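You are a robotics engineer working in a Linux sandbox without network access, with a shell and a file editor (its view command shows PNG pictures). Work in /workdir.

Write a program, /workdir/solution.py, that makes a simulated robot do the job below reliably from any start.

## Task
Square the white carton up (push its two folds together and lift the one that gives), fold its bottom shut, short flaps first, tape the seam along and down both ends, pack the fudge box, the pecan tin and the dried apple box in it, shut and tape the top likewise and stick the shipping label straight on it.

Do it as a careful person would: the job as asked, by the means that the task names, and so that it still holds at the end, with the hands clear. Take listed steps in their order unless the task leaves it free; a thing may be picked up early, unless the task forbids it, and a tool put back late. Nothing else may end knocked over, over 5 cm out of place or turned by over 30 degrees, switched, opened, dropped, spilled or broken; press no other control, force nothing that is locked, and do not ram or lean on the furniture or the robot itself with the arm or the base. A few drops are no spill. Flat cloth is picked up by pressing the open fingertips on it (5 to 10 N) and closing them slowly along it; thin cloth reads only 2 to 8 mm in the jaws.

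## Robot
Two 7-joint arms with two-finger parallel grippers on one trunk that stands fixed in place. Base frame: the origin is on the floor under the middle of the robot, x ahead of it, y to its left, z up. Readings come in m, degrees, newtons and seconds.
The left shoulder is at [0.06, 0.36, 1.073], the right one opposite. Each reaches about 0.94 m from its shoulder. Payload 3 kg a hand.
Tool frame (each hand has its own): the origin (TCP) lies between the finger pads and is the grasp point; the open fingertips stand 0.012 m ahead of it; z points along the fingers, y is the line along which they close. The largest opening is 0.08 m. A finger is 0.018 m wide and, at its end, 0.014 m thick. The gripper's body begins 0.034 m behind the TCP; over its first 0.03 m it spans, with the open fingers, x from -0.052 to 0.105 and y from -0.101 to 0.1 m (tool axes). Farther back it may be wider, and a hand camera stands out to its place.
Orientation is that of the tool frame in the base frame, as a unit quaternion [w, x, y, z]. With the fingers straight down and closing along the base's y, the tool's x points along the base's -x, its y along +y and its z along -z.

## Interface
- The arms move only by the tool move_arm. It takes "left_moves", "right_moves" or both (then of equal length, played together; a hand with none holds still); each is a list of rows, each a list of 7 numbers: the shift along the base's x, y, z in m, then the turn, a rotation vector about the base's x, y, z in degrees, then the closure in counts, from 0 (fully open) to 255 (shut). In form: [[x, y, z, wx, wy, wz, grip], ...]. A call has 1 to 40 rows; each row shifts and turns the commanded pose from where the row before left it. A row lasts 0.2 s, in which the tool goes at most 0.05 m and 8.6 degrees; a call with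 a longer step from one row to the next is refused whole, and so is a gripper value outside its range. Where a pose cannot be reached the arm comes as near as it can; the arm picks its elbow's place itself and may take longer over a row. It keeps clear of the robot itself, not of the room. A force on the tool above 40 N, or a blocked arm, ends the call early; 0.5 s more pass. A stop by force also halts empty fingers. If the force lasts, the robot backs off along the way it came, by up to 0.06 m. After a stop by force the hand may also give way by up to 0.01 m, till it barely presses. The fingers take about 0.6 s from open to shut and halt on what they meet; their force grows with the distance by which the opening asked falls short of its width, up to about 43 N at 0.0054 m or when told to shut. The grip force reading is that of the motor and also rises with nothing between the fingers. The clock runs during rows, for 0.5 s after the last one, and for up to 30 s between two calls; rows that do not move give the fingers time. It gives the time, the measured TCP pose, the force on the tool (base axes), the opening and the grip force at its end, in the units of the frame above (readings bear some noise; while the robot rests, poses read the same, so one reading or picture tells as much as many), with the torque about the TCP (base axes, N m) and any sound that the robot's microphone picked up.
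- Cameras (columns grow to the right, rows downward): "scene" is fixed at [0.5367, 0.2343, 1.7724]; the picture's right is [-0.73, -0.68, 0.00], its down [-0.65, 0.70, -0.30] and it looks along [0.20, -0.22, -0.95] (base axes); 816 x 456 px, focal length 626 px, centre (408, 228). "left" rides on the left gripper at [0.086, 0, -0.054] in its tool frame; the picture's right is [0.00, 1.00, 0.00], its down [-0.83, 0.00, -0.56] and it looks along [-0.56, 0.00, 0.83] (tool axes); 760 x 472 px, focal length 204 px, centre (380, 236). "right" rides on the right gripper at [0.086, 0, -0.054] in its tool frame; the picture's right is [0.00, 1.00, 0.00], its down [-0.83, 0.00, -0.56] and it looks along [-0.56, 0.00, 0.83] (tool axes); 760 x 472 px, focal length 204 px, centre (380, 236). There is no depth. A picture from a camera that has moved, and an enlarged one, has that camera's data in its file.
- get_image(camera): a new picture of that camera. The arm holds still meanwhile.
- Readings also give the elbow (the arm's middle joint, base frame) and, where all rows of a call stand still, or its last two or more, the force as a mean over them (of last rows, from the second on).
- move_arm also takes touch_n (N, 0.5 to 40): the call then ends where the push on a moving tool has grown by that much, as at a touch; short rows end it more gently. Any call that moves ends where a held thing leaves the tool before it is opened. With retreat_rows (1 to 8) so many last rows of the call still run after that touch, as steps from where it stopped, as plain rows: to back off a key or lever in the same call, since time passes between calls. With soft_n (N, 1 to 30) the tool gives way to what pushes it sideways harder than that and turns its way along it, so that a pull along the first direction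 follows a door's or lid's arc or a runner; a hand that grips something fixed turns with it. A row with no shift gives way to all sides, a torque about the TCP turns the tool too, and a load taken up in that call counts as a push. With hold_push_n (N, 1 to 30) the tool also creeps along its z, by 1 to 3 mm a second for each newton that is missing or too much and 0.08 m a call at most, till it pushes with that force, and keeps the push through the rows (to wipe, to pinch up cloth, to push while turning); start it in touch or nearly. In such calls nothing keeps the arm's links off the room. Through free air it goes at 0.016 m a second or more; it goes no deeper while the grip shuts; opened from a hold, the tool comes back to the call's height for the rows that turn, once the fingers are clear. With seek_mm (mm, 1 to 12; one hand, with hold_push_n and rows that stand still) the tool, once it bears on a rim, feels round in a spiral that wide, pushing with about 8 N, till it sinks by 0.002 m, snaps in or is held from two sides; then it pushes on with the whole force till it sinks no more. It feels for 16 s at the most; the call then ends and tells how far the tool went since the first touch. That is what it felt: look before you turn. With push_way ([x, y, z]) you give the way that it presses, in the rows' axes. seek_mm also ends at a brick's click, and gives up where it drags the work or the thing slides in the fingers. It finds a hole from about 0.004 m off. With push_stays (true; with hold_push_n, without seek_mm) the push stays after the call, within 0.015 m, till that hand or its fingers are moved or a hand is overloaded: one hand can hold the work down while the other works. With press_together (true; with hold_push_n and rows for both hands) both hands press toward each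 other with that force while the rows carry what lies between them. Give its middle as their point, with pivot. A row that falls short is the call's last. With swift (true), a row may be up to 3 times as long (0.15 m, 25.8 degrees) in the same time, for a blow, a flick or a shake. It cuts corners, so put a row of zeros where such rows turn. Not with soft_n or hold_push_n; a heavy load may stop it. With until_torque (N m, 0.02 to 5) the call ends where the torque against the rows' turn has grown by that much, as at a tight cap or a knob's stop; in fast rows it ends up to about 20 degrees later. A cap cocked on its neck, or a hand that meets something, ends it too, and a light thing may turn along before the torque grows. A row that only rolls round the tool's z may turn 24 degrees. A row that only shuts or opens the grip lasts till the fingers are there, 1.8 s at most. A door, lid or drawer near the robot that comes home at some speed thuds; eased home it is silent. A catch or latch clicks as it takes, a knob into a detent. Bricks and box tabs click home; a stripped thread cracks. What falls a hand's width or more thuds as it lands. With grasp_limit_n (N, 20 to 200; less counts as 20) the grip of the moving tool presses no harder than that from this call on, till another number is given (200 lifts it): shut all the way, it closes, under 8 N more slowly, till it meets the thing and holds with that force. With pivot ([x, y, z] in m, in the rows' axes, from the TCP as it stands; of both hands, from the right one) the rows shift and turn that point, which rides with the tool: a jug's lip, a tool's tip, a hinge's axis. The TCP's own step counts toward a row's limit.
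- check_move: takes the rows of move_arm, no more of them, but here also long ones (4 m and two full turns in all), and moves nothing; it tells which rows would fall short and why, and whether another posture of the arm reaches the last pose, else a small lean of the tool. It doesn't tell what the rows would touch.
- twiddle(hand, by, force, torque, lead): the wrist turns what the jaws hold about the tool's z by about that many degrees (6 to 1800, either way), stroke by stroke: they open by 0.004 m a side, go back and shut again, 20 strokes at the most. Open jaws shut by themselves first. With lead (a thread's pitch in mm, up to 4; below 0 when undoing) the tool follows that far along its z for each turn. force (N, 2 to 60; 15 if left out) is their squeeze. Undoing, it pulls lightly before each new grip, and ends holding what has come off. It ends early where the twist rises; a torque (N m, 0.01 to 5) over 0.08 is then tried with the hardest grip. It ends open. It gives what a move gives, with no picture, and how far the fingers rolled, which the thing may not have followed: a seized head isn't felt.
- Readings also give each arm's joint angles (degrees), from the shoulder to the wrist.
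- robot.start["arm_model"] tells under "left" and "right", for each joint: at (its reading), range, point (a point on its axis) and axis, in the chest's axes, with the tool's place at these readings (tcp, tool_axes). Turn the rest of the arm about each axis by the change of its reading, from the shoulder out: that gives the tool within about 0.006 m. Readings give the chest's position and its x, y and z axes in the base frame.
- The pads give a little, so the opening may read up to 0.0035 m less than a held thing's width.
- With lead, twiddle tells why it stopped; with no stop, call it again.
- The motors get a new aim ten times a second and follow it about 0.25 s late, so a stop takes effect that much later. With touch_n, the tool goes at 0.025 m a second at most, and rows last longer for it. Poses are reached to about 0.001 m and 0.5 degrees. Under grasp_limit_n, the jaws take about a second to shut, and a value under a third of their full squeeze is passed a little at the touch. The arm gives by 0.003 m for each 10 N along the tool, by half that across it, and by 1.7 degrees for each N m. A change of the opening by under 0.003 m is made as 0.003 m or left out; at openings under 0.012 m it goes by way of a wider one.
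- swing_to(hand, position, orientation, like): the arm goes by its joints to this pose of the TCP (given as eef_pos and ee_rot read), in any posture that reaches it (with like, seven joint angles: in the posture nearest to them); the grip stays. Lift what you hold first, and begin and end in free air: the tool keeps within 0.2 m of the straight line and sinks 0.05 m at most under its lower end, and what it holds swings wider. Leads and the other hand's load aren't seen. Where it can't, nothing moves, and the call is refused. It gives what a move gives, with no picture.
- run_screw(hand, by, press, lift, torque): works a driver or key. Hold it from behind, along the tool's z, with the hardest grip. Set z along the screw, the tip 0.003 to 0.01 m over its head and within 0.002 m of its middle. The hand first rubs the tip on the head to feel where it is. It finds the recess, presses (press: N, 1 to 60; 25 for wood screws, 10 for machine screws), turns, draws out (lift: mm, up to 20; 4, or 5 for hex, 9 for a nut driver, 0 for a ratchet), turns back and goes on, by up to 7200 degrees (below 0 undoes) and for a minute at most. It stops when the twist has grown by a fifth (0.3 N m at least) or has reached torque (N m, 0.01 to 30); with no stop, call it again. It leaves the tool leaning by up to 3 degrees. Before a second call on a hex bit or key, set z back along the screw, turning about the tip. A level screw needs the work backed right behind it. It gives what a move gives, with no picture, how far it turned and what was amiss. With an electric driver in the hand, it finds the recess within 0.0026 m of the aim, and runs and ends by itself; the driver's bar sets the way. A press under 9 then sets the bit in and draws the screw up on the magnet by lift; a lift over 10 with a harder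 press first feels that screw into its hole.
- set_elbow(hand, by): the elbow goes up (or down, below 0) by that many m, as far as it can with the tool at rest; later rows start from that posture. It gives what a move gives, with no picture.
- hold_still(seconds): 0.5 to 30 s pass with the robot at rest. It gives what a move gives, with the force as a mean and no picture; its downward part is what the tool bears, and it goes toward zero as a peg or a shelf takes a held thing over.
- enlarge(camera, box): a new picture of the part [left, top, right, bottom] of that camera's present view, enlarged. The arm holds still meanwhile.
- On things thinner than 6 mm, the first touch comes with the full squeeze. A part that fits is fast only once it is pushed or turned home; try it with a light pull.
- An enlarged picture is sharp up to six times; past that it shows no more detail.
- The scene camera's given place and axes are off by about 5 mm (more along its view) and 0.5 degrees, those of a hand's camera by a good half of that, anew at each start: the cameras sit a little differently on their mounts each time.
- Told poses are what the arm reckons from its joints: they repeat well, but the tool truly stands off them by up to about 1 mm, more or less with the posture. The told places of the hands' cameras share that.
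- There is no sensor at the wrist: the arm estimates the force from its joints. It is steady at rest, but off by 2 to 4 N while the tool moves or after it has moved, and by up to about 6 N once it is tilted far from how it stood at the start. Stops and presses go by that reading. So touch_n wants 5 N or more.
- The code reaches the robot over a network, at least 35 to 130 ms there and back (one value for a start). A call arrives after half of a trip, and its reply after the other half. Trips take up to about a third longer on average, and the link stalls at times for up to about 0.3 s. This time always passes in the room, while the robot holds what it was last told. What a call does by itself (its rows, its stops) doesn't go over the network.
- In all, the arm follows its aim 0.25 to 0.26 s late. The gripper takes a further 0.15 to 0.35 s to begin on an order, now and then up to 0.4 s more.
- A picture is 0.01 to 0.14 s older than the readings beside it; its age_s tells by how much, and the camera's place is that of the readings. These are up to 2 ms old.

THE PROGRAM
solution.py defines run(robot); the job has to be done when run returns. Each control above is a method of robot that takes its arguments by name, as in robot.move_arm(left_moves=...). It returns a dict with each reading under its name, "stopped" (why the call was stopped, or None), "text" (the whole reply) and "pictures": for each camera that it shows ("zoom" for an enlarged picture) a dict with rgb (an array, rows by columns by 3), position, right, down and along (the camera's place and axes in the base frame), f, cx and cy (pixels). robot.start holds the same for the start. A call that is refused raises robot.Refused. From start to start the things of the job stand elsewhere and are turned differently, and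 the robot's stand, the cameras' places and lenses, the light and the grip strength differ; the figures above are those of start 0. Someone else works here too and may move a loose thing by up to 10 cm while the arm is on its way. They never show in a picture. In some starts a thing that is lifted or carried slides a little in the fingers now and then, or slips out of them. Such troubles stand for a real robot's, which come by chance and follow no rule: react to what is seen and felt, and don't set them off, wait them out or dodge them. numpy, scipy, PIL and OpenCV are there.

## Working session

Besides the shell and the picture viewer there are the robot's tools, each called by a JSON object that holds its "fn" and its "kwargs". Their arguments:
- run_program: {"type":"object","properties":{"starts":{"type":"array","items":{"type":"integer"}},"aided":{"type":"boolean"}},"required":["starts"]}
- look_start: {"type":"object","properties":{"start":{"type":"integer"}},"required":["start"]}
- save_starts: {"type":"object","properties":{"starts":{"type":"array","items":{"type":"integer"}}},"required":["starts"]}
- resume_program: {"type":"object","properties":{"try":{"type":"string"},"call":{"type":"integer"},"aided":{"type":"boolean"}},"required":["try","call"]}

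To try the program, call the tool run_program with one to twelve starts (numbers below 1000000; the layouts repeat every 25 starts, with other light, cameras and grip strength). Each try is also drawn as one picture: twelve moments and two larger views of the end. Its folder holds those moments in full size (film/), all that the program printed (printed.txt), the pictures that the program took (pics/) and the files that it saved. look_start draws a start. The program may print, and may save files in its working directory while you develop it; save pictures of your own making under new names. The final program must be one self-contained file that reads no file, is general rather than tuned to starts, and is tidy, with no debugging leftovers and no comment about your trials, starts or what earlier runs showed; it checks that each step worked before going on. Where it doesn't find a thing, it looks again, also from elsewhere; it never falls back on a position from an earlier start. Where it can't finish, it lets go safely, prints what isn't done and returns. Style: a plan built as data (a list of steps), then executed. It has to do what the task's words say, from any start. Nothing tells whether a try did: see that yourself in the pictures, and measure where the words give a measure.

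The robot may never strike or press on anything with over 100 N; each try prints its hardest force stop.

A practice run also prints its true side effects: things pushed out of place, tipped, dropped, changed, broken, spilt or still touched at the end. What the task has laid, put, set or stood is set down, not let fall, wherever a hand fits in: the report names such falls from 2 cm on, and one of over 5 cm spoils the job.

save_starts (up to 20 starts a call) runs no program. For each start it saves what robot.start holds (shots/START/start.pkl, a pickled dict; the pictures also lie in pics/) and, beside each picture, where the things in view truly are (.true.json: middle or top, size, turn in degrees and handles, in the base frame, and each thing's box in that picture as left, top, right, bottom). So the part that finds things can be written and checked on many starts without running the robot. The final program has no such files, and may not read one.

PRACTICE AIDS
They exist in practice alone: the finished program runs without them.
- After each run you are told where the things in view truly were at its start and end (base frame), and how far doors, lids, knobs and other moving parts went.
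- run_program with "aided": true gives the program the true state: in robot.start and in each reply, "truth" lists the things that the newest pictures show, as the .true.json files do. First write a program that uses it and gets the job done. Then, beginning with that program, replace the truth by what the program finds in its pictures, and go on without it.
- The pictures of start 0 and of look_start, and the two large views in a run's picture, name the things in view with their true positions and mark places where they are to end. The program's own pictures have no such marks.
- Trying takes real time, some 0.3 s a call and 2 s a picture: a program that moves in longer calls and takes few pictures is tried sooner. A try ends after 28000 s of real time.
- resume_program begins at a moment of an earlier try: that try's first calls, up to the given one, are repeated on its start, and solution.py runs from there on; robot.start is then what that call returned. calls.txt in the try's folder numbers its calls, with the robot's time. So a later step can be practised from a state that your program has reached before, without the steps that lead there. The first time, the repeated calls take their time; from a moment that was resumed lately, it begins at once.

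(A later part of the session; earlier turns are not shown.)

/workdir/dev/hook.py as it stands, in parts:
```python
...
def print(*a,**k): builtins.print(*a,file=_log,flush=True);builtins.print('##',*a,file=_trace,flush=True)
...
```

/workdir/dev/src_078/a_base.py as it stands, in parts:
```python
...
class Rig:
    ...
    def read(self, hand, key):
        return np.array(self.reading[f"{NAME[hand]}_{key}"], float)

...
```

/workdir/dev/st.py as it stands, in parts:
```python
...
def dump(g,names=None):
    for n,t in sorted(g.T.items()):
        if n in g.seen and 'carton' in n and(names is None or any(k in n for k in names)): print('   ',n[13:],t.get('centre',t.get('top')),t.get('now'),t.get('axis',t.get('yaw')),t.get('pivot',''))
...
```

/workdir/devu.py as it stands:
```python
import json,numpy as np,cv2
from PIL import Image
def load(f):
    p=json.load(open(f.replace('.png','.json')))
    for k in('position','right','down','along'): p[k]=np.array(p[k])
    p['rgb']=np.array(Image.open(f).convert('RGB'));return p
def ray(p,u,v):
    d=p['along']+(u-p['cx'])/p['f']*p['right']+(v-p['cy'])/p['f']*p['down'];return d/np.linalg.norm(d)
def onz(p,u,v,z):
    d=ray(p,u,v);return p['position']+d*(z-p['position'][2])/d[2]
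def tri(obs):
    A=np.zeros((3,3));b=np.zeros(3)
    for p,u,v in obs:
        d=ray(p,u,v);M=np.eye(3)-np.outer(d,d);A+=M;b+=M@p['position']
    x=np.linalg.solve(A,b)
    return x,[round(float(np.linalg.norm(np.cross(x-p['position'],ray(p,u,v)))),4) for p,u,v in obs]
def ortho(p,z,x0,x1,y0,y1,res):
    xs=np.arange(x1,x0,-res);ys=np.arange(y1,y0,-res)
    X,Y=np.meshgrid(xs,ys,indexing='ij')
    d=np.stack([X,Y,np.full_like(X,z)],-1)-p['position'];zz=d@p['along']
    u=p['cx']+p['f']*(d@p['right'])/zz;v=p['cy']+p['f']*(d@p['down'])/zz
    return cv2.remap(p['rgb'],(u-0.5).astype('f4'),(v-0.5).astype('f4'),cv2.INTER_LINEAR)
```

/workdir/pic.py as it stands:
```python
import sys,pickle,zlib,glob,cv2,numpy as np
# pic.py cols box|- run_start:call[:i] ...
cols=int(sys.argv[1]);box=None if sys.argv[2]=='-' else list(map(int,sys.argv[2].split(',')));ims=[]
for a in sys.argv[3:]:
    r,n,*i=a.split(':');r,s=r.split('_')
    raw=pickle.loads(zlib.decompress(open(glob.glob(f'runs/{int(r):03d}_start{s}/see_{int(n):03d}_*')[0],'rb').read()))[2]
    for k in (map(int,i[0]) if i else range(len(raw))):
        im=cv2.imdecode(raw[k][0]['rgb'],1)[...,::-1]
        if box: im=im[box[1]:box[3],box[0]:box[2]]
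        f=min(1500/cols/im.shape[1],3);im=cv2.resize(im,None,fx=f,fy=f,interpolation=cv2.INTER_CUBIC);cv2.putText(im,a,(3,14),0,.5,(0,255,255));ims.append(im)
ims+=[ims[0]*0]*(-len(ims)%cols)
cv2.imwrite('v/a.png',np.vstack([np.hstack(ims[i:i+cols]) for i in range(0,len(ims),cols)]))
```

```bash
cd /workdir && sed -n 1,100p src/c_poses.py; cat dev/lib.py | head -60 | cut -c1-200; cat dev/extra_drop.py | cut -c1-200; cat mk.py
```

```text
# ---------------------------------------------------------------- hand poses, in the frames of the things

SURVEY = {LEFT: Pose(vec(0.66, 0.52, 0.42), lean(LEFT, 34), OPEN), RIGHT: Pose(vec(0.66, -0.2, 0.42), lean(RIGHT, 34), OPEN)}
HOME = {LEFT: Pose(vec(0.05, 0.25, 0.3), lean(LEFT, 65), OPEN), RIGHT: Pose(vec(-0.07, -0.25, 0.3), lean(RIGHT, 65), OPEN)}
PEERING = {side: Pose(vec(0, side * 0.18, 0.3), lean(side, 40), OPEN) for side in HANDS}
SQUARE = 72
FOLD = (LENGTH + WIDTH) / 2
# While the carton rises: its shear, the squeeze, and the lean and height of the left hand.
RISE = np.array([(2, 0.009, 15, 0.003), (7, 0.009, 15, 0.003), (10, 0.008, 15, 0.003), (16, 0.005, 19, 0.005),
                 (25, 0.004, 25, 0.007), (40, 0.003, 35, 0.0125), (55, 0.002, 45, 0.022), (70, 0.002, 55, 0.03),
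                 (80, 0.001, 62, 0.035), (90, 0.0005, 62, 0.035)])
DRAGGING = tip_at(vec(0, -0.025, 0.006), lean(LEFT, 0), 0, 0.07)
GUN_GRASP = Pose(vec(-0.084, -0.0256, 0.035), reaching(30), 0.06)
UNDER_GUN = vec(0, 0.23, 0)
LABEL_LINE = -0.028
PACKING_TILT = 12
# Where along the carton each of the goods had best lie, and where the hand fits in, upright or dipped sideways.
PACKING_ORDER = {FUDGE: -0.05, TIN: 0.04, APPLE: -0.05}
SLOTS = [(y, 0) for y in sweep(-0.05, 0.05, 0.01)] + [(side * y, side * 20) for side in HANDS for y in (0.037, 0.046, 0.055)]


def both(path):
    return {side: path(side) for side in HANDS}


def gun_grasps(gun, neat):
    """Poses for taking the gun by its handle as it lies on either side at the origin, best first, clear of its side plate."""
    roll, pitch = GUN_RESTS[gun.stance]
    slants = [(0, 0, (0, 30))] if neat else product(
        (0, 12, -12), (-0.018 if roll else 0.004, -0.035, -0.07), ((180, -8), (180, 20), (0, 30), (0, 5)))
    return [Pose(GUN_GRASP.p * (1, cos(roll), 1) + offset * X, rot(X, dip) @ rot(Z, turn) @ reaching(tilt), GUN_GRASP.w).turned(rot(Y, pitch))
            for dip, offset, (turn, tilt) in slants]


def grasps(thing, neat):
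    """Poses for taking a thing that rests at the origin, best first. Jaws that close askew turn it to their line."""
    if thing.name == GUN:
        return gun_grasps(thing, neat)
    length, width, height = thing.size
    spare, rolls, tilts = max(0, length - width) / 2, (0, 12, -12, 22, -22, 30, -30), (PACKING_TILT, 0, 25, 38, -12, 50)
    slants = [(0, 0, PACKING_TILT, 0)] if neat else [
        *product([0], rolls, tilts, sorted({0, -spare, spare}, key=abs)),
        *product((28, -28), rolls, tilts, [0]),
        *product((40, -40, 47, -47), (0, 12, -12), (50, 60), [-spare])]
    turns = sorted(range(0, 360, max(15, thing.period)), key=lambda turn: abs(wrap(thing.yaw + turn + 20)))
    return [Pose(vec(offset, 0, height - (0 if neat else 0.005)), rot(Z, skew) @ rot(X, roll) @ reaching(tilt),
                 OPEN if skew else min(width + 0.022, OPEN)).turned(rot(Z, turn)) for skew, roll, tilt, offset in slants for turn in turns]


def hovering(pose):
    return pose.moved(0.11 * Z).jaws(OPEN)


def packing(y, z, dip):
    return Pose(vec(-0.012, y, z), rot(X, dip) @ reaching(PACKING_TILT), 0)


def squaring(shear, slide, gap=0):
    """Both hands at the folds of a rising carton, in the frame it had when flat."""
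    squeeze, tilt, height = (np.interp(shear, RISE[:, 0], column) for column in RISE.T[1:])
    slid = slide * max(0, 1 - cos(shear) / cos(40))
    inset = (height * cos(shear) / sin(shear) if shear > 30 else 0) - BOARD * sin(shear)
    foot = FOLD - slid - inset - squeeze + gap
    head = FOLD - LENGTH - slid - WIDTH * cos(shear) - BOARD * sin(shear) + squeeze - gap
    return {LEFT: tip_at(vec(0, foot, height), lean(LEFT, tilt), PAD, 0.03),
            RIGHT: tip_at(vec(0, head, 0.0035 + 0.146 * sin(shear)), lean(RIGHT, 20), PAD, 0.03)}


def locking(angle, gap=0):
    """The shut left fingers as they fold in the near short flap of the squared, lying carton."""
    along, normal = vec(-cos(angle), -sin(angle), 0), vec(-sin(angle), cos(angle), 0)
    R = rot(Z, max(15, (angle - 30) * 0.62)) @ lean(LEFT, 72)
    corners = block((-PAD, PAD), (-FINGER, FINGER), [0]) @ R.T
    point = vec(-0.0455, LENGTH / 2, 0.095) + 0.06 * along + normal * (BOARD + gap - (corners @ normal).min())
    return tip_at(point, R, 0, 0)


def lifting(rim, angle, opening, lift=0):
    """The left hand on the upper flap of a lying carton that is turned up by the angle."""
    half = (rim + FLAP) / 2
    pinch = Pose(vec(SIDE - BOARD / 2, 0.06, half - 0.011), lean(LEFT, 40), opening).turned(rot(Y, angle - 90))
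    return pinch.moved(Z * (SIDE * cos(angle) + half * sin(angle) + lift))


def clasping(side, angle, squeeze, lift=0):
    """A hand on an end wall of the carton that is turned from its flaps onto its side by the angle."""
    point = rot(Y, angle) @ vec(-0.05, side * (END - squeeze), 0.06) + Z * (SIDE * sin(angle) + 0.09 * cos(angle) + lift)
    roll = rot(Y, angle - 75)
    return tip_at(point + PAD * roll @ Z, roll @ lean(side, 81), PAD, 0.02)


def pushing_in(side, rim, angle, gap=0):
    """Fingertips on the outside of a short flap."""
    along, normal = vec(0, -side * sin(angle), cos(angle)), vec(0, side * cos(angle), sin(angle))
    R = lean(side, 70)
    gap += BOARD + max(0, -2 * PAD * R[:, 0] @ normal)
    point = vec(0, side * LENGTH / 2, rim - 0.003) + along * np.interp(angle, (-65, 0), (0.056, 0.036)) + gap * normal
    return tip_at(point, R, -PAD, 0.05)
import numpy as np, json, math
from scipy.spatial.transform import Rotation as Rot
np.set_printoptions(precision=4,suppress=True,linewidth=160)
X,Y,Z=np.eye(3)
TZ=0.74
def unit(v): v=np.asarray(v,float);return v/np.linalg.norm(v)
def q2R(q): return Rot.from_quat([q[1],q[2],q[3],q[0]]).as_matrix()
def R2q(R): q=Rot.from_matrix(R).as_quat();return [float(q[3]),float(q[0]),float(q[1]),float(q[2])]
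def rot(axis,deg): return Rot.from_rotvec(unit(axis)*np.radians(deg)).as_matrix()
def rv(R): return Rot.from_matrix(R).as_rotvec(degrees=True)
def tool(z,cam):
    z=unit(z);x=np.asarray(cam,float);x=unit(x-z*(x@z));return np.column_stack([x,np.cross(z,x),z])
DOWN=tool(-Z,-X)
def G(w): return float(np.clip(255*(1-w/0.08),0,255))
def proj(pic,p):
    d=np.array(p)-pic['position'];z=d@pic['along']
    return pic['cx']+pic['f']*(d@pic['right'])/z,pic['cy']+pic['f']*(d@pic['down'])/z
MODEL={'left': {'at': [12.37, -9.96, 6.52, 143.21, 1.65, 46.58, 17.62], 'range': [[-164.0, 164.0], [-99.0, 99.0], [-164.0, 164.0], [6.0, 174.0], [-164.0, 164.0], [-33.0, 179.0], [-209.0, 119.0]], 'poi
class Arm:
    def __init__(s,m,chest,axes):
        A=np.array(axes,float).T;c=np.array(chest,float)
        s.at=np.radians(m['at']);s.lo,s.hi=np.radians(np.array(m['range'],float)).T
        s.pt=np.array(m['point'])@A.T+c;ax=np.array(m['axis'])@A.T;s.ax=ax/np.linalg.norm(ax,axis=1)[:,None]
        s.tcp=A@np.array(m['tcp'])+c;U,_,Vt=np.linalg.svd(A@np.array(m['tool_axes']).T);s.R=U@Vt
        s.K=np.array([[[0,-a[2],a[1]],[a[2],0,-a[0]],[-a[1],a[0],0]] for a in s.ax]);s.K2=s.K@s.K
    def fk(s,q):
        d=q-s.at;E=np.eye(3)+np.sin(d)[:,None,None]*s.K+(1-np.cos(d))[:,None,None]*s.K2
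        R=np.eye(3);t=np.zeros(3);P=np.empty((7,3));A=np.empty((7,3))
        for i in range(7):
            P[i]=R@s.pt[i]+t;A[i]=R@s.ax[i];R=R@E[i];t=P[i]-R@s.pt[i]
        return R@s.tcp+t,R@s.R,P,A
    def ik(s,p,R,q,iters=60,margin=0.03):
        q=np.array(q,float)
        for _ in range(iters):
            p1,R1,P,A=s.fk(q);e=np.r_[p-p1,0.3*np.radians(rv(R@R1.T))]
            n=np.linalg.norm(e)
            if n<3e-4: break
            J=np.vstack([np.cross(A,p1-P).T,0.3*A.T])
            if n>0.08: e=e*0.08/n
            dq=J.T@np.linalg.solve(J@J.T+4e-4*np.eye(6),e)
            stuck=((q<=s.lo+margin)&(dq<0))|((q>=s.hi-margin)&(dq>0))
            if stuck.any():
                J[:,stuck]=0;dq=J.T@np.linalg.solve(J@J.T+4e-4*np.eye(6),e)
            q=np.clip(q+dq,s.lo+margin,s.hi-margin)
        return q,n
    def follow(s,q,poses):
        worst=0
        for p,R in poses:
            q=np.array(q);q[2]*=0.9
            q,n=s.ik(p,R,q,25);worst=max(worst,n)
        return q,worst
def arc(p0,R0,p1,R1,extra,step=.04,turn=8.):
    a=np.cross(R0[:,2],R1[:,2]);ang=math.degrees(math.atan2(np.linalg.norm(a),R0[:,2]@R1[:,2]));a=unit(a) if ang>1e-3 else X
    tw=rv((rot(a,ang)@R0).T@R1)[2]
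    if extra: tw-=360*np.sign(tw)
    n=int(max(np.linalg.norm(p1-p0)/step,math.hypot(ang,tw)/turn))+1
    return [(p0+(p1-p0)*k/n,rot(a,ang*k/n)@R0@rot(Z,tw*k/n)) for k in range(1,n+1)]

class Rig:
    def __init__(s,robot,grip=(0,0)):
def droptest(self):
    rig,scene=self.rig,self.scene;self.go_home(*HANDS)
    rng=np.random.default_rng(int(abs(rig.robot.start['left_eef_pos'][0])*1e4)+CFG.get('seed',0))
    self.make_handy(GUN,self.station.point(WORK_ROOM))
    self.take(self.approach(GUN,neat=True));self.carry(CARRYING)
    path=between(rig.aim[LEFT],self.station.pose(rolling(.2,rng.choice([.176,.104])+.12,40)));k=int(rng.uniform(.1,1)*len(path))+1
    rig.move(BASE,{LEFT:path[:k]},.049,8.5);print('drop at',k,len(path),rig.aim[LEFT].p)
    rig.grip([LEFT],.04);rig.grip([LEFT],.06);self.lose()
    for views in islice(self.lookouts(),2):
        save(scene,'tape',views,GUN);t=rig.robot.T.get('blue tape gun')
    print(t and {k:t[k] for k in('centre','yaw','handles')})
PLAN[1:]=[Step('drop test',droptest)];ATTEMPTS=1
import sys,glob,pickle,base64,py_compile,os
cfg={k:eval(v) for k,v in(a.split('=') for a in sys.argv[1:] if '=' in a)}
s=''.join(open(f).read() for f in sorted(glob.glob('src/*.py')))
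if 'final' not in sys.argv:
    if 'run' in cfg:
        d=glob.glob(f"runs/{cfg['run']:03d}_start{cfg.get('s','*')}")[0];n,start,state=pickle.load(open(f"{d}/ck_{cfg.get('ck',cfg['first'])}.pkl",'rb'))
        cfg.update(call=n,start=base64.b64encode(pickle.dumps(start)),state=state);print('resume',os.path.basename(d),'call',n)
    s+='\nCFG='+repr(cfg)+'\n'+open('dev/truth.py').read()+(open('dev/extra.py').read() if 'extra' in sys.argv else '')+open('dev/hook.py').read()
open('solution.py','w').write(s);py_compile.compile('solution.py',doraise=True)
```

```bash
cd /workdir && cat src/a_base.py
```

```text
"""Square up a flat carton, shut and tape its bottom, pack it, shut and tape its top and label it.

Lengths are in metres and angles in degrees. Heights count from the table top. Each thing has its
own frame (a Place); in the carton's, x runs across it away from the robot and y along it to the left.
"""
import math
from collections import Counter, namedtuple
from contextlib import suppress
from functools import partial
from itertools import islice, product

import cv2
import numpy as np
from scipy.spatial.transform import Rotation

X, Y, Z = np.eye(3)
LEFT, RIGHT = 1, -1
HANDS = (LEFT, RIGHT)
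NAME = {LEFT: "left", RIGHT: "right"}
TABLE_TOP = 0.74 * Z


class Trouble(Exception):
    """A step did not go as it should."""


# ---------------------------------------------------------------- geometry

def cos(angle):
    return math.cos(math.radians(angle))


def sin(angle):
    return math.sin(math.radians(angle))


def wrap(angle, period=360):
    return (angle + period / 2) % period - period / 2


def bearing(v):
    return math.degrees(math.atan2(v[1], v[0]))


def vec(*values):
    return np.array(values, float)


def unit(v):
    return v / np.linalg.norm(v)


def rot(axis, angle):
    return cv2.Rodrigues(axis * math.radians(angle))[0]


def rotvec(R):
    return Rotation.from_matrix(R).as_rotvec(degrees=True)


def sweep(start, end, step):
    """Evenly spaced values from start to end, at most step apart."""
    return np.linspace(start, end, math.ceil(abs(end - start) / step) + 1)


def lean(side, angle):
    """Tool axes of a hand that leans out to that side from upright, its camera on the inside."""
    along = -Z * cos(angle) - side * Y * sin(angle)
    camera = Z * sin(angle) - side * Y * cos(angle)
    return np.column_stack([camera, np.cross(along, camera), along])


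def reaching(angle):
    """Tool axes of a hand that points along x by that angle from straight down, its camera ahead."""
    return rot(Z, -90) @ lean(RIGHT, angle)


def block(xs, ys, zs):
    return np.array([(x, y, z) for x in xs for y in ys for z in zs], float)


def lattice(sides, spacing):
    return block(*(sweep(*ends, spacing) for ends in sides))


def drum(x, y, radius, zs):
    return np.array([(x + radius * cos(a), y + radius * sin(a), z) for a in range(0, 360, 20) for z in zs])


class Pose(namedtuple("Pose", "p R w")):
    """A hand's position, axes and jaw opening."""

    def moved(self, shift):
        return Pose(self.p + shift, self.R, self.w)

    def turned(self, R):
        return Pose(R @ self.p, R @ self.R, self.w)

    def backed(self, distance):
        return self.moved(-distance * self.R[:, 2])

    def jaws(self, opening):
        return Pose(self.p, self.R, opening)


class Place(namedtuple("Place", "x y yaw")):
    """A frame that lies on the table."""

    def point(self, p):
        return np.asarray(p) @ rot(Z, self.yaw).T + (self.x, self.y, 0)

    def local(self, p):
        return (np.asarray(p) - (self.x, self.y, 0)) @ rot(Z, self.yaw)

    @property
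    def inverse(self):
        return Place(*self.local((0, 0, 0))[:2], -self.yaw)

    def pose(self, pose):
        return pose.turned(rot(Z, self.yaw)).moved((self.x, self.y, 0))

    def shifted(self, x, y, turn=0):
        return Place(*self.point((x, y, 0))[:2], self.yaw + turn)

    def toward(self, other, part):
        return Place(*(a + (b - a) * part for a, b in zip(self, other)))

    def distance(self, other):
        return math.hypot(self[0] - other[0], self[1] - other[1])


BASE = Place(0, 0, 0)


# ---------------------------------------------------------------- the robot

TIP, PAD, FINGER, OPEN = 0.0115, 0.009, 0.014, 0.08
HAND_BODY = [
    ((-0.022, 0.022), (-0.103, 0.103), (-0.11, -0.037)),
    ((-0.052, -0.028), (-0.016, 0.016), (-0.083, -0.048)),
    ((0.072, 0.112), (-0.016, 0.016), (-0.088, -0.052)),
    ((-0.042, 0.042), (-0.042, 0.042), (-0.29, -0.11)),
]
HAND_POINTS = np.vstack([lattice(sides, 0.02) for sides in HAND_BODY])
ELBOW_OUT = vec(-40, 40, 45, 105, 70, 60, 35)
EASY, CLEAR = 3, 0.22
AMONG_THINGS, GENTLE_STEP = 0.07, 0.012
POSTURES = [ELBOW_OUT, vec(0, 45, 0, 85, 0, 50, -40), vec(0, 45, 0, 85, 0, 50, -160)]


def finger_blocks(opening):
    half = opening / 2
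    return [((-PAD, PAD), (side * (half + inner), side * (half + outer)), zs) for side in (1, -1)
            for inner, outer, zs in ((0, FINGER, (-0.008, TIP)), (0.005, 0.025, (-0.04, -0.02)))]


def hand_points(pose):
    return np.vstack([HAND_POINTS] + [block(*sides) for sides in finger_blocks(pose.w)]) @ pose.R.T + pose.p


def tip_at(point, R, edge, opening):
    """The pose that puts the line x = edge of the fingertips at the point."""
    return Pose(point - R @ vec(edge, 0, TIP), R, opening)


def jacobian(tool, points, axes):
    return np.vstack([np.cross(axes, tool - points).T, 0.3 * axes.T])


class Arm:
    """An arm's kinematics."""

    def __init__(self, model, chest, chest_axes):
        turn = np.array(chest_axes, float).T
        self.zero = np.array(model["at"], float)
        self.low, self.high = np.array(model["range"], float).T + ((2,), (-2,))
        self.points = np.array(model["point"]) @ turn.T + chest
        self.axes = np.array([unit(turn @ axis) for axis in model["axis"]])
        self.tcp = turn @ model["tcp"] + chest
        self.tool = Rotation.from_matrix(turn @ np.array(model["tool_axes"]).T).as_matrix()
        self.shoulder = self.points[0]

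    def forward(self, joints):
        """The tool's position and axes, and each joint's point and axis."""
        R, shift = np.eye(3), np.zeros(3)
        points, axes = np.empty((2, 7, 3))
        for i, angle in enumerate(joints - self.zero):
            points[i], axes[i] = R @ self.points[i] + shift, R @ self.axes[i]
            R = R @ rot(self.axes[i], angle)
            shift = points[i] - R @ self.points[i]
        return R @ self.tcp + shift, R @ self.tool, points, axes

    def solve(self, pose, joints, rounds=25, keep_elbow=False):
        """Joint angles near the given ones that reach the pose, and by how much they miss it."""
        joints = np.array(joints, float)
        for _ in range(rounds):
            p, R, points, axes = self.forward(joints)
            error = np.r_[pose.p - p, 0.3 * cv2.Rodrigues(pose.R @ R.T)[0].ravel()]
            miss = np.linalg.norm(error)
            if miss < 3e-4:
                break
            error *= min(1, 0.08 / miss)
            rates = jacobian(p, points, axes)
            rates[:, 2] *= not keep_elbow
            for _ in range(2):
                change = rates.T @ np.linalg.solve(rates @ rates.T + 4e-4 * np.eye(6), error)
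                stuck = np.where(change < 0, joints <= self.low, joints >= self.high)
                if not stuck.any():
                    break
                rates[:, stuck] = 0
            joints = np.clip(joints + np.degrees(change), self.low, self.high)
        return joints, miss

    def margin(self, joints):
        return np.minimum(joints - self.low, self.high - joints).min()

    def follow(self, poses, joints):
        """The joint angles after tracking the poses, and the strain of that: over EASY the arm may fall short."""
        strain = 0
        for pose in poses:
            reached, miss = self.solve(pose, joints)
            leap, margin = np.abs(reached - joints).max(), self.margin(reached)
            strain = max(strain, 2000 * max(0, miss - 0.0005) + 0.1 * max(0, leap - 25) + 0.15 * max(0, 15 - margin))
            joints = reached
        return joints, strain

    def swivel(self, pose, joints, way):
        """The postures for the pose that follow one another as the elbow swings one way."""
        postures, heading = [], way * np.eye(7)[2]
        for _ in range(12):
            p, _, points, axes = self.forward(joints)
            idle = np.linalg.svd(jacobian(p, points, axes))[2][-1]
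            heading = idle * np.sign(idle @ heading)
            joints, miss = self.solve(pose, np.clip(joints + 15 * heading, self.low, self.high))
            if miss > 0.001 or abs(joints[0]) > 115:
                break
            postures.append(joints)
        return postures

    def reaches(self, pose):
        """Whether some posture takes the pose well within the joints' ranges."""
        found = (self.solve(pose, start, 50) for start in POSTURES)
        return self.slack(pose) > 0.004 and any(miss < 0.001 and self.margin(joints) > 6 for joints, miss in found)

    def slack(self, pose):
        """How much farther the arm could stretch at this pose."""
        x, y, z = ((self.shoulder - pose.backed(0.21).p) @ pose.R).T
        return 0.718 - np.hypot(np.hypot(x, y) - 0.088, z)

    def drawn_in(self, pose):
        """The pose, moved level toward the shoulder if it would stretch the arm out."""
        return pose.moved(unit((self.shoulder - pose.backed(0.21).p) * (1, 1, 0)) * max(0, 0.012 - self.slack(pose)))


def between(start, end, long_way=False):
    """Poses that tip the tool over by the shortest way and roll it the short or the long way round."""
    axis = np.cross(start.R[:, 2], end.R[:, 2])
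    tilt = math.degrees(math.atan2(np.linalg.norm(axis), start.R[:, 2] @ end.R[:, 2]))
    axis = unit(axis) if tilt > 1e-3 else X
    roll = rotvec((rot(axis, tilt) @ start.R).T @ end.R)[2]
    roll -= 360 * np.sign(roll) * long_way
    count = int(max(np.linalg.norm(end.p - start.p) / 0.045, math.hypot(tilt, roll) / 8.3)) + 1
    return [Pose(start.p + (end.p - start.p) * part, rot(axis, tilt * part) @ start.R @ rot(Z, roll * part), end.w)
            for part in np.arange(1, count + 1) / count]


def line(poses):
    return [pose for start, end in zip(poses, poses[1:]) for pose in between(start, end)]


def over(start, goal, height=0.28):
    """The corners of a way to the goal that keeps at least so high."""
    return [pose.moved(Z * (height - pose.p[2])) for pose in (start, goal) if pose.p[2] < height - 0.01] + [goal]


class Rig:
    """The robot's controls, in terms of poses."""

    def __init__(self, robot):
        self.robot, self.reading = robot, robot.start
        chest = np.array(robot.start["chest position"]) - TABLE_TOP
        self.arms = {h: Arm(robot.start["arm_model"][NAME[h]], chest, robot.start["chest axes"]) for h in HANDS}
        self.aim = {h: self.pose(h) for h in HANDS}

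    def read(self, hand, key):
        return np.array(self.reading[f"{NAME[hand]}_{key}"], float)

    def pose(self, hand):
        R = Rotation.from_quat(np.roll(self.read(hand, "ee_rot"), -1)).as_matrix()
        return Pose(self.read(hand, "eef_pos") - TABLE_TOP, R, self.opening(hand))

    def opening(self, hand):
        return float(self.read(hand, "gripper_width"))

    def joints(self, hand):
        return self.read(hand, "joint angles")

    def force(self, hand):
        return self.read(hand, "mean force" if f"{NAME[hand]}_mean force" in self.reading else "force")

    def give(self, hand):
        """How far the hand is held off its aim."""
        return self.pose(hand).p - self.aim[hand].p

    def resync(self, hands):
        for hand in hands:
            self.aim[hand] = self.pose(hand).jaws(self.aim[hand].w)

    def note(self, reading):
        self.reading = reading
        if reading["stopped"]:
            self.resync(HANDS)
            raise Trouble(f"a move was stopped ({reading['stopped']})")

    def move(self, place, paths, step=0.04, turn=8, **options):
        """Take each hand in straight lines through its poses, which are given in the place's frame."""
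        rows = {hand: [] for hand in paths}
        for i in range(max(map(len, paths.values()))):
            legs, needs = {}, [1]
            for hand, path in paths.items():
                start, end = self.aim[hand], place.pose(path[min(i, len(path) - 1)])
                legs[hand], self.aim[hand] = np.r_[end.p - start.p, rotvec(end.R @ start.R.T)], end
                sinking = -legs[hand][2] * (hand_points(end)[:, 2].min() < AMONG_THINGS)
                needs += np.linalg.norm(legs[hand][:3]) / step, np.linalg.norm(legs[hand][3:]) / turn, sinking / GENTLE_STEP
            count = math.ceil(max(needs) - 1e-6)
            for hand, leg in legs.items():
                closure = float(np.clip(255 * (1 - self.aim[hand].w / OPEN), 0, 255))
                rows[hand] += [(leg / count).tolist() + [closure]] * count
        for first in range(0, max(map(len, rows.values())), 40):
            moves = {f"{NAME[hand]}_moves": rows[hand][first:first + 40] for hand in paths}
            self.note(self.robot.move_arm(**moves, **options))
        short = [hand for hand in paths if np.linalg.norm(self.give(hand)) > 0.025]
        if short:
            self.resync(short)
            raise Trouble(f"the {NAME[short[0]]} hand fell short of its aim")

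    def route(self, hand, poses, then=(), direct=False):
        """A way through the poses that suits the joints, also for the poses that follow then, and its strain."""
        arm, legs = self.arms[hand], list(zip([self.aim[hand], *poses], poses))
        turning = np.argmax([np.linalg.norm(rotvec(end.R @ start.R.T)) for start, end in legs])
        choices = []
        for long_way in (False, True):
            path = [pose for index, leg in enumerate(legs) for pose in between(*leg, long_way and index == turning)]
            path[:-1] = [arm.drawn_in(pose) if pose.p[2] > CLEAR else pose for pose in path[:-1]]
            joints, strain = arm.follow(path + line([poses[-1], *then]), self.joints(hand))
            choices.append((strain + 2.5 * long_way + 0.3 * max(0, abs(joints[6] + 45) - 150), long_way, path, strain))
            if direct or choices[0][0] < 2.5:
                break
        return min(choices)[2:]

    def fly(self, place, paths, then=None, direct=False):
        """Go fast through free air, in a way that also suits the paths that follow then."""
        routes, later = {}, {}
        for hand, path in paths.items():
            later[hand] = [place.pose(pose) for pose in then[hand]] if then else []
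            route = self.route(hand, [place.pose(pose) for pose in path], later[hand], direct)[0]
            self.limber(hand, route + later[hand])
            routes[hand] = self.vault(hand, route, later[hand])
        self.move(BASE, routes, 0.049, 8.5)
        self.trim(routes)
        for hand in routes:
            self.limber(hand, later[hand])

    def trim(self, hands):
        """Bring hands in free air right to their aims, off which they drift wherever an arm falls short on the way."""
        astray = {hand: [self.aim[hand]] for hand in hands if np.linalg.norm(self.give(hand)) > 0.0015
                  or np.linalg.norm(rotvec(self.pose(hand).R.T @ self.aim[hand].R)) > 1}
        if astray:
            self.move(BASE, astray)
            self.resync(astray)
            self.move(BASE, astray)

    def swing(self, hand, pose, like):
        """Go by the joints to the pose, in the posture nearest to the given one; tell whether there was a way to it."""
        orientation = np.roll(Rotation.from_matrix(pose.R).as_quat(), 1)
        try:
            self.note(self.robot.swing_to(hand=NAME[hand], position=(pose.p + TABLE_TOP).tolist(),
                                          orientation=orientation.tolist(), like=like.tolist()))
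        except self.robot.Refused:
            return False
        self.aim[hand] = pose.jaws(self.aim[hand].w)
        return True

    def settle(self, hand, posture):
        """Take the posture where the hand is, unless the arm nearly has it."""
        if np.abs(self.joints(hand) - posture).max() > 40:
            self.swing(hand, self.aim[hand], posture)

    def limber(self, hand, poses):
        """If the coming poses would strain the arm and the hand is well clear, swing the elbow to where it suits them."""
        arm, joints, start = self.arms[hand], self.joints(hand), self.aim[hand]
        path = line([start, *poses])
        least, best = arm.follow(path, joints)[1], []
        for way in (1, -1) if least > EASY / 2 and start.p[2] > CLEAR else ():
            postures = arm.swivel(start, joints, way)
            for count in range(2, len(postures) + 1, 2):
                if (cost := arm.follow(path, postures[count - 1])[1] + 0.2 * count) < least:
                    least, best = cost, postures[:count]
        for posture in best[::-4][::-1]:
            self.swing(hand, start, posture)

    def vault(self, hand, route, later):
        """If the route is too much for the arm, go by the joints over its high part. Give what is left of it."""
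        arm, high = self.arms[hand], [index for index, pose in enumerate(route) if pose.p[2] > CLEAR]
        later = line([route[-1], *later])
        strain = arm.follow(route + later, self.joints(hand))[1]
        if not high or strain < 2 * EASY:
            return route
        rest = route[high[-1]:]
        postures = [arm.solve(rest[0], start, 60)[0] for start in POSTURES]
        strains = [arm.follow(rest + later, posture)[1] for posture in postures]
        if min(strains) > strain / 2:
            return route
        self.move(BASE, {hand: route[:high[0] + 1]}, 0.049, 8.5)
        return rest if self.swing(hand, rest[0], postures[np.argmin(strains)]) else route[high[0]:]

    def shift(self, hand, by, step=0.04):
        self.move(BASE, {hand: [self.aim[hand].moved(by)]}, step)

    def grip(self, hands, opening, **options):
        self.move(BASE, {hand: [self.aim[hand].jaws(opening)] for hand in hands}, **options)

    def solids(self, camera):
        """The parts of the robot that may stand in the view of a hand's camera."""
        parts = []
        for hand in HANDS:
            pose, joints = self.pose(hand), self.arms[hand].forward(self.joints(hand))[2]
            fingers = [block(*sides) for sides in finger_blocks(pose.w)]
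            near = [np.vstack(fingers[:2]), np.vstack(fingers[2:])]
            if hand != camera:
                near += [block(*sides) for sides in HAND_BODY]
                bulk = block(*[(-0.06, 0.06)] * 3)
                parts.append(np.vstack([joints[3] + bulk, joints[5] + bulk]))
            parts += [points @ pose.R.T + pose.p for points in near]
        return parts

    def picture(self, hand):
        return self.robot.get_image(camera=NAME[hand])["pictures"][NAME[hand]]
```

```bash
cd /workdir && ls runs/079_start190/see_4*tape* runs/079_start190/see_5*tape* runs/079_start195/see_3*tape*; cat dev/replay.py | cut -c1-220; ls v/*.py | tr '\n' ' '; python3 pic.py 2 150,120,480,400 79_190:498:02
```

```text
runs/079_start190/see_406_tape.pk
runs/079_start190/see_475_tape.pk
runs/079_start190/see_498_tape.pk
runs/079_start195/see_316_tape.pk
runs/079_start195/see_319_tape.pk
runs/079_start195/see_324_tape.pk
runs/079_start195/see_327_tape.pk
# python3 dev/replay.py run start first last [pics]  -> solution.py replays calls first+1..last with zooms
import sys,pickle,re
r,s,a,b=map(int,sys.argv[1:5]);pics=eval(sys.argv[5]);d=f'runs/{r:03d}_start{s}'
S,rows=pickle.load(open(d+'/rows.pkl','rb'));ns=[int(l.split()[0]) for l in open(d+'/trace.txt') if re.match(r'\d+ \d+s ',l)]
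assert len(ns)==len(rows)
calls=[(n,name,k) for n,(name,k,_,_) in zip(ns,rows) if a<n<=b]
open('solution.py','w').write(f'''
import numpy as np
CALLS={calls!r}
def zoom(robot,pic,p,half=.2):
    d=np.array(p)-pic['position'];z=d@pic['along'];u,v=pic['cx']+pic['f']*(d@pic['right'])/z,pic['cy']+pic['f']*(d@pic['down'])/z;w=pic['f']*half/z;h=w*pic['cy']/pic['cx']
    robot.enlarge(camera='scene',box=[int(u-w),int(v-h),int(u+w),int(v+h)]);robot.get_image(camera='right')
def run(robot):
    pic=robot.get_image(camera='scene')['pictures']['scene']
    for n,name,k in CALLS:
        r=getattr(robot,name)(**k);print(n,np.round(r['left_eef_pos'],4),np.round(r['left_force']),np.round(r['right_force']),r['left_gripper_width'])
        if n in {pics!r}: zoom(robot,pic,{eval(sys.argv[6])!r})
''')
v/arm.py v/col.py v/crop.py v/drops.py v/edge.py v/fake.py v/fakelib.py v/fitall.py v/geo.py v/gunall.py v/gunfit.py v/h.py v/home.py v/ik.py v/k1.py v/k2.py v/lab.py v/lab2.py v/low.py v/mklay.py v/passes.py v/pre.py v/refit.py v/rep.py v/seekall.py v/show.py v/swings.py v/t.py v/t1.py v/t2.py v/t3.py v/tape.py v/taped.py ls: cannot access 'runs/079_start190/see_5*tape*': No such file or directory
```

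View /workdir/v/a.png

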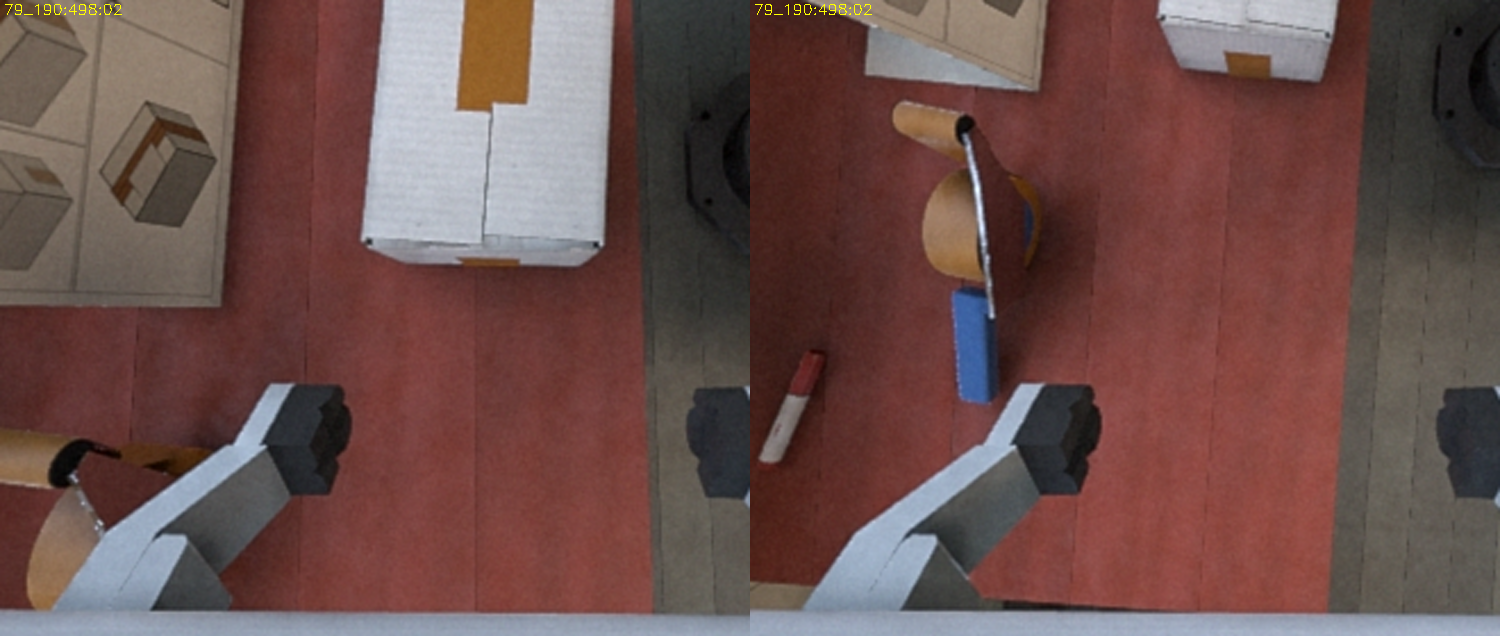

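```bash
cd /workdir && cat v/gunall.py v/h.py | cut -c1-240; cat dev/hook.py | sed -n '/^def save/,/^class/p' | cut -c1-240 | head -30; grep -l "drop at" runs/*/printed.txt | sed 's/_start.*//' | uniq -c
```

```text
exec(open('v/pre.py').read())
cv2.setNumThreads(1);E={};tiles=[];LOST=int(os.environ.get('LOST',0))
for f in sorted(sum((glob.glob(g) for g in os.environ.get('G','runs/06[01]*/see_*tape.pk runs/05[789]*/see_*tape.pk').split()),[])):
    step,sc,V,a,T=load(f);t=T.get('blue tape gun')
    if t is None or (LOST and (step==0 or len(V)<2)): continue
    t0=time.time();ok=sc.seek(GUN,V,lost=LOST)
    if not ok: print(f,'MISSED');continue
    p=sc.things[GUN];h=p.solids([vec(-.123,-.0256,.029)[None]])[0][0];e=np.r_[(h+TABLE_TOP-t['handles'][0])@rot(Z,t['yaw'])*1000,wrap(p.yaw-t['yaw'])]
    if LOST or (abs(e)>(6,6,5,3)).any(): print(f[5:-8],I(e),np.round(p[3:7],3),round(time.time()-t0))
    if LOST: im=crop(V[0],p.solids(),250,pad=.1,cls=LOST>1);cv2.putText(im,f[14:-8],(3,14),0,.5,(255,255,0));tiles.append(im)
    if abs(e).max()<15: E.setdefault(step>0,[]).append(e)
for k,e in sorted(E.items()): e=np.array(e);print(k,len(e),e.mean(0).round(1),np.sqrt((e**2).mean(0)).round(1))
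if tiles: sheet(tiles,6)
from devu import *
import glob
d=sorted(glob.glob('runs/*'))[-1];L=[json.loads(l) for l in open(d+'/log.txt') if l.startswith('[[')]
fs=sorted(glob.glob(d+'/pics/*zoom.png'));out=[]
for (p,R),f,k in zip(L,fs,(1,1,0)):
    p=np.array(p);R=np.array(R);pic=load(f);res=.0004
    a,b=np.meshgrid(np.arange(-.12,.12,res),np.arange(-.17,.03,res))
    W=p+a[...,None]*R[:,k]+b[...,None]*R[:,2]-pic['position'];z=W@pic['along']
    im=cv2.remap(pic['rgb'],(pic['cx']+pic['f']*(W@pic['right'])/z-.5).astype('f4'),(pic['cy']+pic['f']*(W@pic['down'])/z-.5).astype('f4'),cv2.INTER_LINEAR)
    im=np.clip((im/255.)**.7*255,0,255).astype('u1');g=im.copy()
    for t in range(-12,13,2): cv2.line(g,(int((t/100+.12)/res),0),(int((t/100+.12)/res),500),(255,0,0) if t==0 else(0,255,0),1)
    for t in range(-16,3,2): cv2.line(g,(0,int((t/100+.17)/res)),(600,int((t/100+.17)/res)),(255,0,0) if t==0 else(0,255,0),1)
    out.append((im*.7+g*.3).astype('u1'))
Image.fromarray(np.hstack(out)).save('v/a.png')
def save(sc,what,views,*args):
    spy=sc.rig.robot;raw=[({**v.raw[0],'position':v.eye+TABLE_TOP,'rgb':cv2.imencode('.png',v.raw[0]['rgb'])[1]},*v.raw[1:]) for v in views]
    cams=[getattr(v,'camera',None) for v in views]
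    open(f'see_{spy.n:03d}_{what}.pk','wb').write(zlib.compress(pickle.dumps((STEP[0],scene_state(sc),raw,cams,[plain(a) for a in args],spy.T)),1))
_look=Scene.look
def look(sc,*cams):
    V=_look(sc,*cams)
    for v,c in zip(V,cams): v.camera=c
    return V
Scene.look=look
_seek=Scene.seek
def seek(sc,name,views,*a,**k):
    save(sc,name.split()[0],views,name);was=sc.things.get(name);ok=_seek(sc,name,views,*a,**k);T=sc.rig.robot.T;P=true_places(T).get(name)
    if P is None: print(f'    see {name}',ok and np.array(sc.things[name][:7]));return ok
    bad=not ok;more=''
    if ok:
        p=sc.things[name];e=np.r_[P.local(p.place.point((0,0,0)))[:2]*1000,wrap(p.yaw-P.yaw,p.period)];bad=abs(e).max()>CFG.get('tol',9)
        if k or any(p[3:7]): more=f'{np.array(p[3:7])}'
    if was and was.place.distance(P)>.015: more+=f' MOVED {I(1000*(np.array(P[:2])-was[:2]))} {wrap(P.yaw-was.yaw,was.period):.0f}'
    if k or bad: t=T['blue tape gun' if name==GUN else name];more+=f" LOST? c{np.array(t['centre'])} size{np.array(t['size'])}"
    print(f'    see {sc.rig.robot.n} {name}',I(e) if ok else 'MISSED','BAD'*int(bad),more)
    if CFG.get('truth')==1 or(CFG.get('truth') and bad and not k): sc.things[name]=Thing.flat(name,P);ok=True
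    return ok
Scene.seek=seek
def compare(sc,c,extra=''):
    spy=sc.rig.robot;t=true_carton(spy.T,c)
    if t is None: print('    carton',spy.n,np.array(c[:3]),I(c[3:8]),extra);return c
    e=np.r_[t.place.local(c.place.point((0,0,0)))[:2]*1000,np.array(c[2:8])-t[2:8]];bad=abs(e[:2]).max()>CFG.get('tol',9)-3 or abs(e[2])>CFG.get("tol",9)/3 or abs(e[3])>8 or abs(e[4:]).max()>25 or t.lying!=c.lying
    print('    carton',spy.n,np.array(t[:3]),I(t[3:8]),'lying'*t.lying,'err',I(e),extra,'BAD'*int(bad))
    return t if CFG.get('truth')==1 or(CFG.get('truth') and bad) else c
```

```bash
cd /workdir && cat v/pre.py | cut -c1-260; python3 - <<'E'
import glob,pickle,zlib
n=0;out=[]
for f in sorted(glob.glob('runs/0[5-7]*/see_*_tape.pk')):
    try: step,sc,raw,cams,a,T=pickle.loads(zlib.decompress(open(f,'rb').read()))
    except Exception as e: continue
    if step>0 and len(raw)>=4:
        t=T.get('blue tape gun');out.append((f,len(raw),t and round(t['centre'][2],3)))
print(len(out));print(' '.join(f"{f[6:-8].replace('_start','_').replace('/see_',':')}/{n}/{z}" for f,n,z in out))
pickle.dump([o[0] for o in out],open('v/lostguns.pkl','wb'))
E
```

```text
import glob,pickle,time,zlib,os
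exec(compile(''.join(open(f).read() for f in sorted(glob.glob('src/*.py'))),'sol','exec'))
exec(open('dev/truth.py').read())
from PIL import Image
np.set_printoptions(precision=3,suppress=True,linewidth=170)
def I(v): return '['+' '.join(f'{x:.0f}' for x in v)+']'
L=pickle.load(open('dev/layouts.pkl','rb'))
class R_:
    def __init__(s,S): s.start=S
rig=Rig(R_(L[0][4]))
def rich(x):
    if isinstance(x,tuple) and x and isinstance(x[0],str) and x[0][0]=='@': return globals()[x[0][1:]](*x[1])
    if isinstance(x,dict): return {k:rich(v) for k,v in x.items()}
    return x
CAL={}
def cal(d):
    if d not in CAL:
        CAL[d]={}
        if 54<=int(d[5:8])<=55 and not os.environ.get('NOCAL'):
            V=load(d+'/see_003_flat.pk')[2];S,rows=pickle.load(open(d+'/rows.pkl','rb'));r=Rig(R_(S));r.reading=rows[0][3]
            CAL[d]={v.camera:v.axes@r.pose(v.camera).R@v.mount_error(r.pose(v.camera)) for v in V}
    return CAL[d]
def load(f):
    step,S,raw,cams,args,T=pickle.loads(zlib.decompress(open(f,'rb').read()));sc=Scene(None);vars(sc).update(rich(S));V=[]
    if 'places' in S: sc.things={k:Thing.flat(k,p) for k,p in sc.places.items()}
    for r,c in zip(raw,cams):
        v=View({**r[0],'rgb':cv2.imdecode(r[0]['rgb'],1)},r[1]);v.sort_colours(*sc.light[c]);v.camera=c;V.append(v);v.eye=v.eye+cal(os.path.dirname(f)).get(c,np.zeros(3))@v.axes
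    return step,sc,V,[rich(a) for a in args],T
PAL=np.array([(255,255,255),(150,40,40),(160,60,220),(60,120,255),(0,200,0),(240,220,0),(255,130,0),(110,130,160),(40,40,40),(0,90,90)],np.uint8)
def crop(v,solids,size=400,pad=.35,cls=False,more=()):
    im=(PAL[v.colours] if cls else np.clip(v.rgb,0,255).astype(np.uint8)).copy();p=v.project(np.vstack(solids));c=(p.min(0)+p.max(0))/2;h=np.ptp(p,axis=0).max()*(.5+pad);k=size/2/h
    im=cv2.warpAffine(im,np.array([[k,0,size/2-k*c[0]],[0,k,size/2-k*c[1]]]),(size,size),flags=cv2.INTER_NEAREST if cls else cv2.INTER_CUBIC)
    for S,col in((solids,(0,255,0)),(more,(255,0,255))):
        for s in S: cv2.polylines(im,[cv2.convexHull(np.rint(((v.project(s)-c)*k+size/2)*16).astype(np.int32))],True,col,1,cv2.LINE_AA,4)
    return im
def sheet(tiles,cols=4,out='v/a.png'):
    tiles=list(tiles)+[tiles[0]*0]*(-len(tiles)%cols);Image.fromarray(np.vstack([np.hstack(tiles[i:i+cols]) for i in range(0,len(tiles),cols)])).save(out)
275
63_1:168/4/None 63_1:171/6/None 63_1:174/8/None 63_1:188/4/None 63_1:191/6/None 63_1:194/8/None 63_1:207/4/None 63_1:210/6/None 63_1:213/8/None 63_1:226/4/None 63_1:229/6/None 63_1:232/8/None 63_1:245/4/None 63_1:248/6/None 63_1:251/8/None 63_18:382/4/0.769 63_6:571/4/0.769 64_3:275/4/None 64_5:236/4/0.769 64_8:137/4/0.769 64_8:477/4/0.769 67_104:114/4/0.769 69_131:317/4/0.769 69_131:643/4/0.769 69_131:697/4/0.769 69_132:227/4/0.769 69_132:540/4/0.769 69_136:471/4/None 69_139:147/4/0.769 69_139:524/4/0.827 69_139:538/4/None 69_146:395/4/None 69_146:409/4/None 69_146:459/4/None 71_1001:087/4/0.769 71_1001:125/4/0.769 71_1001:163/4/0.769 71_1001:201/4/0.767 71_1001:204/6/0.768 71_1001:207/8/None 71_1001:242/4/0.767 71_1001:245/6/0.767 71_1001:248/8/None 71_1001:262/4/0.767 71_1002:152/4/None 71_1002:155/6/0.767 71_1002:158/8/None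 71_1002:172/4/None 71_1002:175/6/0.767 71_1002:178/8/None 71_1002:191/4/None 71_1002:194/6/0.767 71_1002:197/8/None 71_1003:141/4/0.769 71_1003:166/4/None 71_1003:169/6/None 71_1003:172/8/None 71_1003:185/4/None 71_1003:188/6/None 71_1003:191/8/None 71_1003:204/4/None 71_1003:207/6/None 71_1003:210/8/None 71_1006:177/4/0.769 71_1006:202/4/0.767 71_1010:111/4/None 71_1010:135/4/None 71_1012:119/4/None 71_1012:122/6/None 71_1012:125/8/None 71_1012:138/4/None 71_1012:141/6/None 71_1012:144/8/None 71_1012:157/4/None 71_1012:160/6/None 71_1012:163/8/None 71_1014:130/4/None 71_1014:144/4/None 71_1014:193/4/0.769 71_1014:233/4/None 71_1014:253/4/None 71_1014:273/4/None 71_1015:132/4/0.767 71_1015:181/4/0.769 71_1015:218/4/None 71_1015:266/4/None 71_1015:269/6/0.767 71_1017:109/4/0.767 71_1017:112/6/0.767 71_1017:148/4/0.767 71_1017:198/4/0.769 71_1017:236/4/0.769 71_1017:273/4/0.768 71_1017:296/4/0.767 71_1020:140/4/None 71_1020:143/6/None 71_1020:146/8/None 71_1020:159/4/None 71_1020:162/6/None 71_1020:165/8/None 71_1020:178/4/None 71_1020:181/6/None 71_1020:184/8/None 71_1021:141/4/0.769 71_1021:179/4/0.769 71_1021:206/4/0.769 71_1021:244/4/None 71_1021:274/4/None 71_1021:298/4/None 71_1023:110/4/None 72_1101:075/4/0.769 72_1101:114/4/0.769 72_1101:152/4/0.769 72_1101:190/4/0.769 72_1101:229/4/0.769 72_1101:267/4/0.769 72_1101:306/4/0.769 72_1101:344/4/0.769 72_1101:383/4/0.769 72_1101:422/4/0.769 72_1102:147/4/0.769 72_1102:175/4/0.769 72_1102:214/4/0.769 72_1102:254/4/0.769 72_1102:294/4/0.769 72_1102:334/4/0.769 72_1102:374/4/0.769 72_1102:433/4/0.769 72_1103:162/4/0.769 72_1103:200/4/0.769 72_1103:239/4/0.769 72_1103:278/4/0.769 72_1103:304/4/0.769 72_1103:343/4/0.769 72_1103:381/4/0.769 72_1103:408/4/0.769 72_1106:174/4/0.769 72_1106:214/4/0.769 72_1106:253/4/0.769 72_1106:292/4/0.769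 72_1106:321/4/0.769 72_1106:359/4/0.769 72_1106:385/4/0.769 72_1106:424/4/0.769 72_1106:462/4/0.769 72_1110:096/4/0.769 72_1110:134/4/0.769 72_1110:173/4/0.769 72_1110:211/4/0.769 72_1110:249/4/0.769 72_1110:287/4/0.769 72_1110:313/4/0.769 72_1110:354/4/0.769 72_1110:393/4/0.769 72_1110:432/4/0.769 72_1112:097/4/0.769 72_1112:135/4/0.769 72_1112:194/4/0.769 72_1112:233/4/0.769 72_1112:271/4/0.769 72_1112:310/4/0.769 72_1112:348/4/0.769 72_1112:386/4/0.769 72_1112:425/4/0.769 72_1114:116/4/0.769 72_1114:154/4/0.769 72_1114:193/4/0.769 72_1114:231/4/0.769 72_1114:292/4/0.769 72_1114:330/4/0.769 72_1114:369/4/0.769 72_1114:407/4/0.769 72_1114:446/4/0.769 72_1115:119/4/0.769 72_1115:157/4/0.769 72_1115:196/4/0.769 72_1115:234/4/0.769 72_1117:143/4/0.769 72_1117:202/4/0.769 72_1117:241/4/0.769 72_1117:280/4/0.769 72_1117:319/4/0.769 72_1117:378/4/0.769 72_1117:418/4/0.789 72_1117:432/4/0.789 72_1117:435/6/0.789 72_1117:438/8/0.789 72_1117:455/4/0.789 72_1117:458/6/0.789 72_1117:461/8/0.789 72_1117:478/4/0.789 72_1117:481/6/0.789 72_1117:484/8/0.789 72_1120:120/4/0.769 72_1120:178/4/0.769 72_1120:204/4/None 72_1120:243/4/0.769 72_1120:282/4/0.769 72_1120:320/4/0.769 72_1120:360/4/0.769 72_1121:142/4/0.769 72_1121:168/4/0.769 72_1121:208/4/0.769 72_1121:247/4/0.769 72_1121:287/4/0.769 72_1121:327/4/0.769 72_1121:366/4/0.769 72_1121:394/4/0.769 72_1123:096/4/0.769 72_1123:134/4/0.769 72_1123:192/4/0.769 72_1123:231/4/0.769 72_1123:269/4/0.769 72_1123:308/4/0.769 72_1123:346/4/0.769 72_1123:384/4/0.769 72_1123:423/4/0.769 73_155:185/4/None 76_165:143/4/0.769 76_165:245/4/0.769 76_166:217/4/None 76_166:220/6/None 76_166:223/8/None 76_166:226/10/None 76_166:239/4/None 76_166:242/6/None 76_166:245/8/None 76_166:248/10/None 76_167:495/4/0.769 76_170:059/4/None 76_170:537/4/0.769 76_171:053/4/0.769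 76_171:079/4/0.769 76_171:471/4/0.769 76_171:518/4/0.769 76_172:195/4/0.769 76_173:399/4/None 76_173:469/4/None 76_174:122/4/0.769 76_174:189/4/None 76_174:192/6/None 76_174:195/8/None 76_174:198/10/None 76_174:211/4/None 76_174:214/6/None 76_174:217/8/None 76_174:220/10/None 76_174:233/4/None 76_174:236/6/None 76_174:239/8/None 76_174:242/10/None 76_174:256/4/None 76_174:259/6/None 76_174:262/8/None 76_174:265/10/None 78_175:157/4/0.769 78_176:105/4/None 78_176:128/4/None 78_176:146/4/0.769 78_178:243/4/0.769 78_178:308/4/None 78_178:350/4/None 78_178:410/4/0.769 78_178:722/4/0.769 78_184:493/4/0.769 79_187:144/4/0.769 79_187:213/4/None 79_187:239/4/None 79_190:498/4/None 79_191:088/4/0.769 79_193:647/4/0.769 79_195:316/4/None 79_195:319/6/None 79_195:324/8/None 79_195:327/10/None
```

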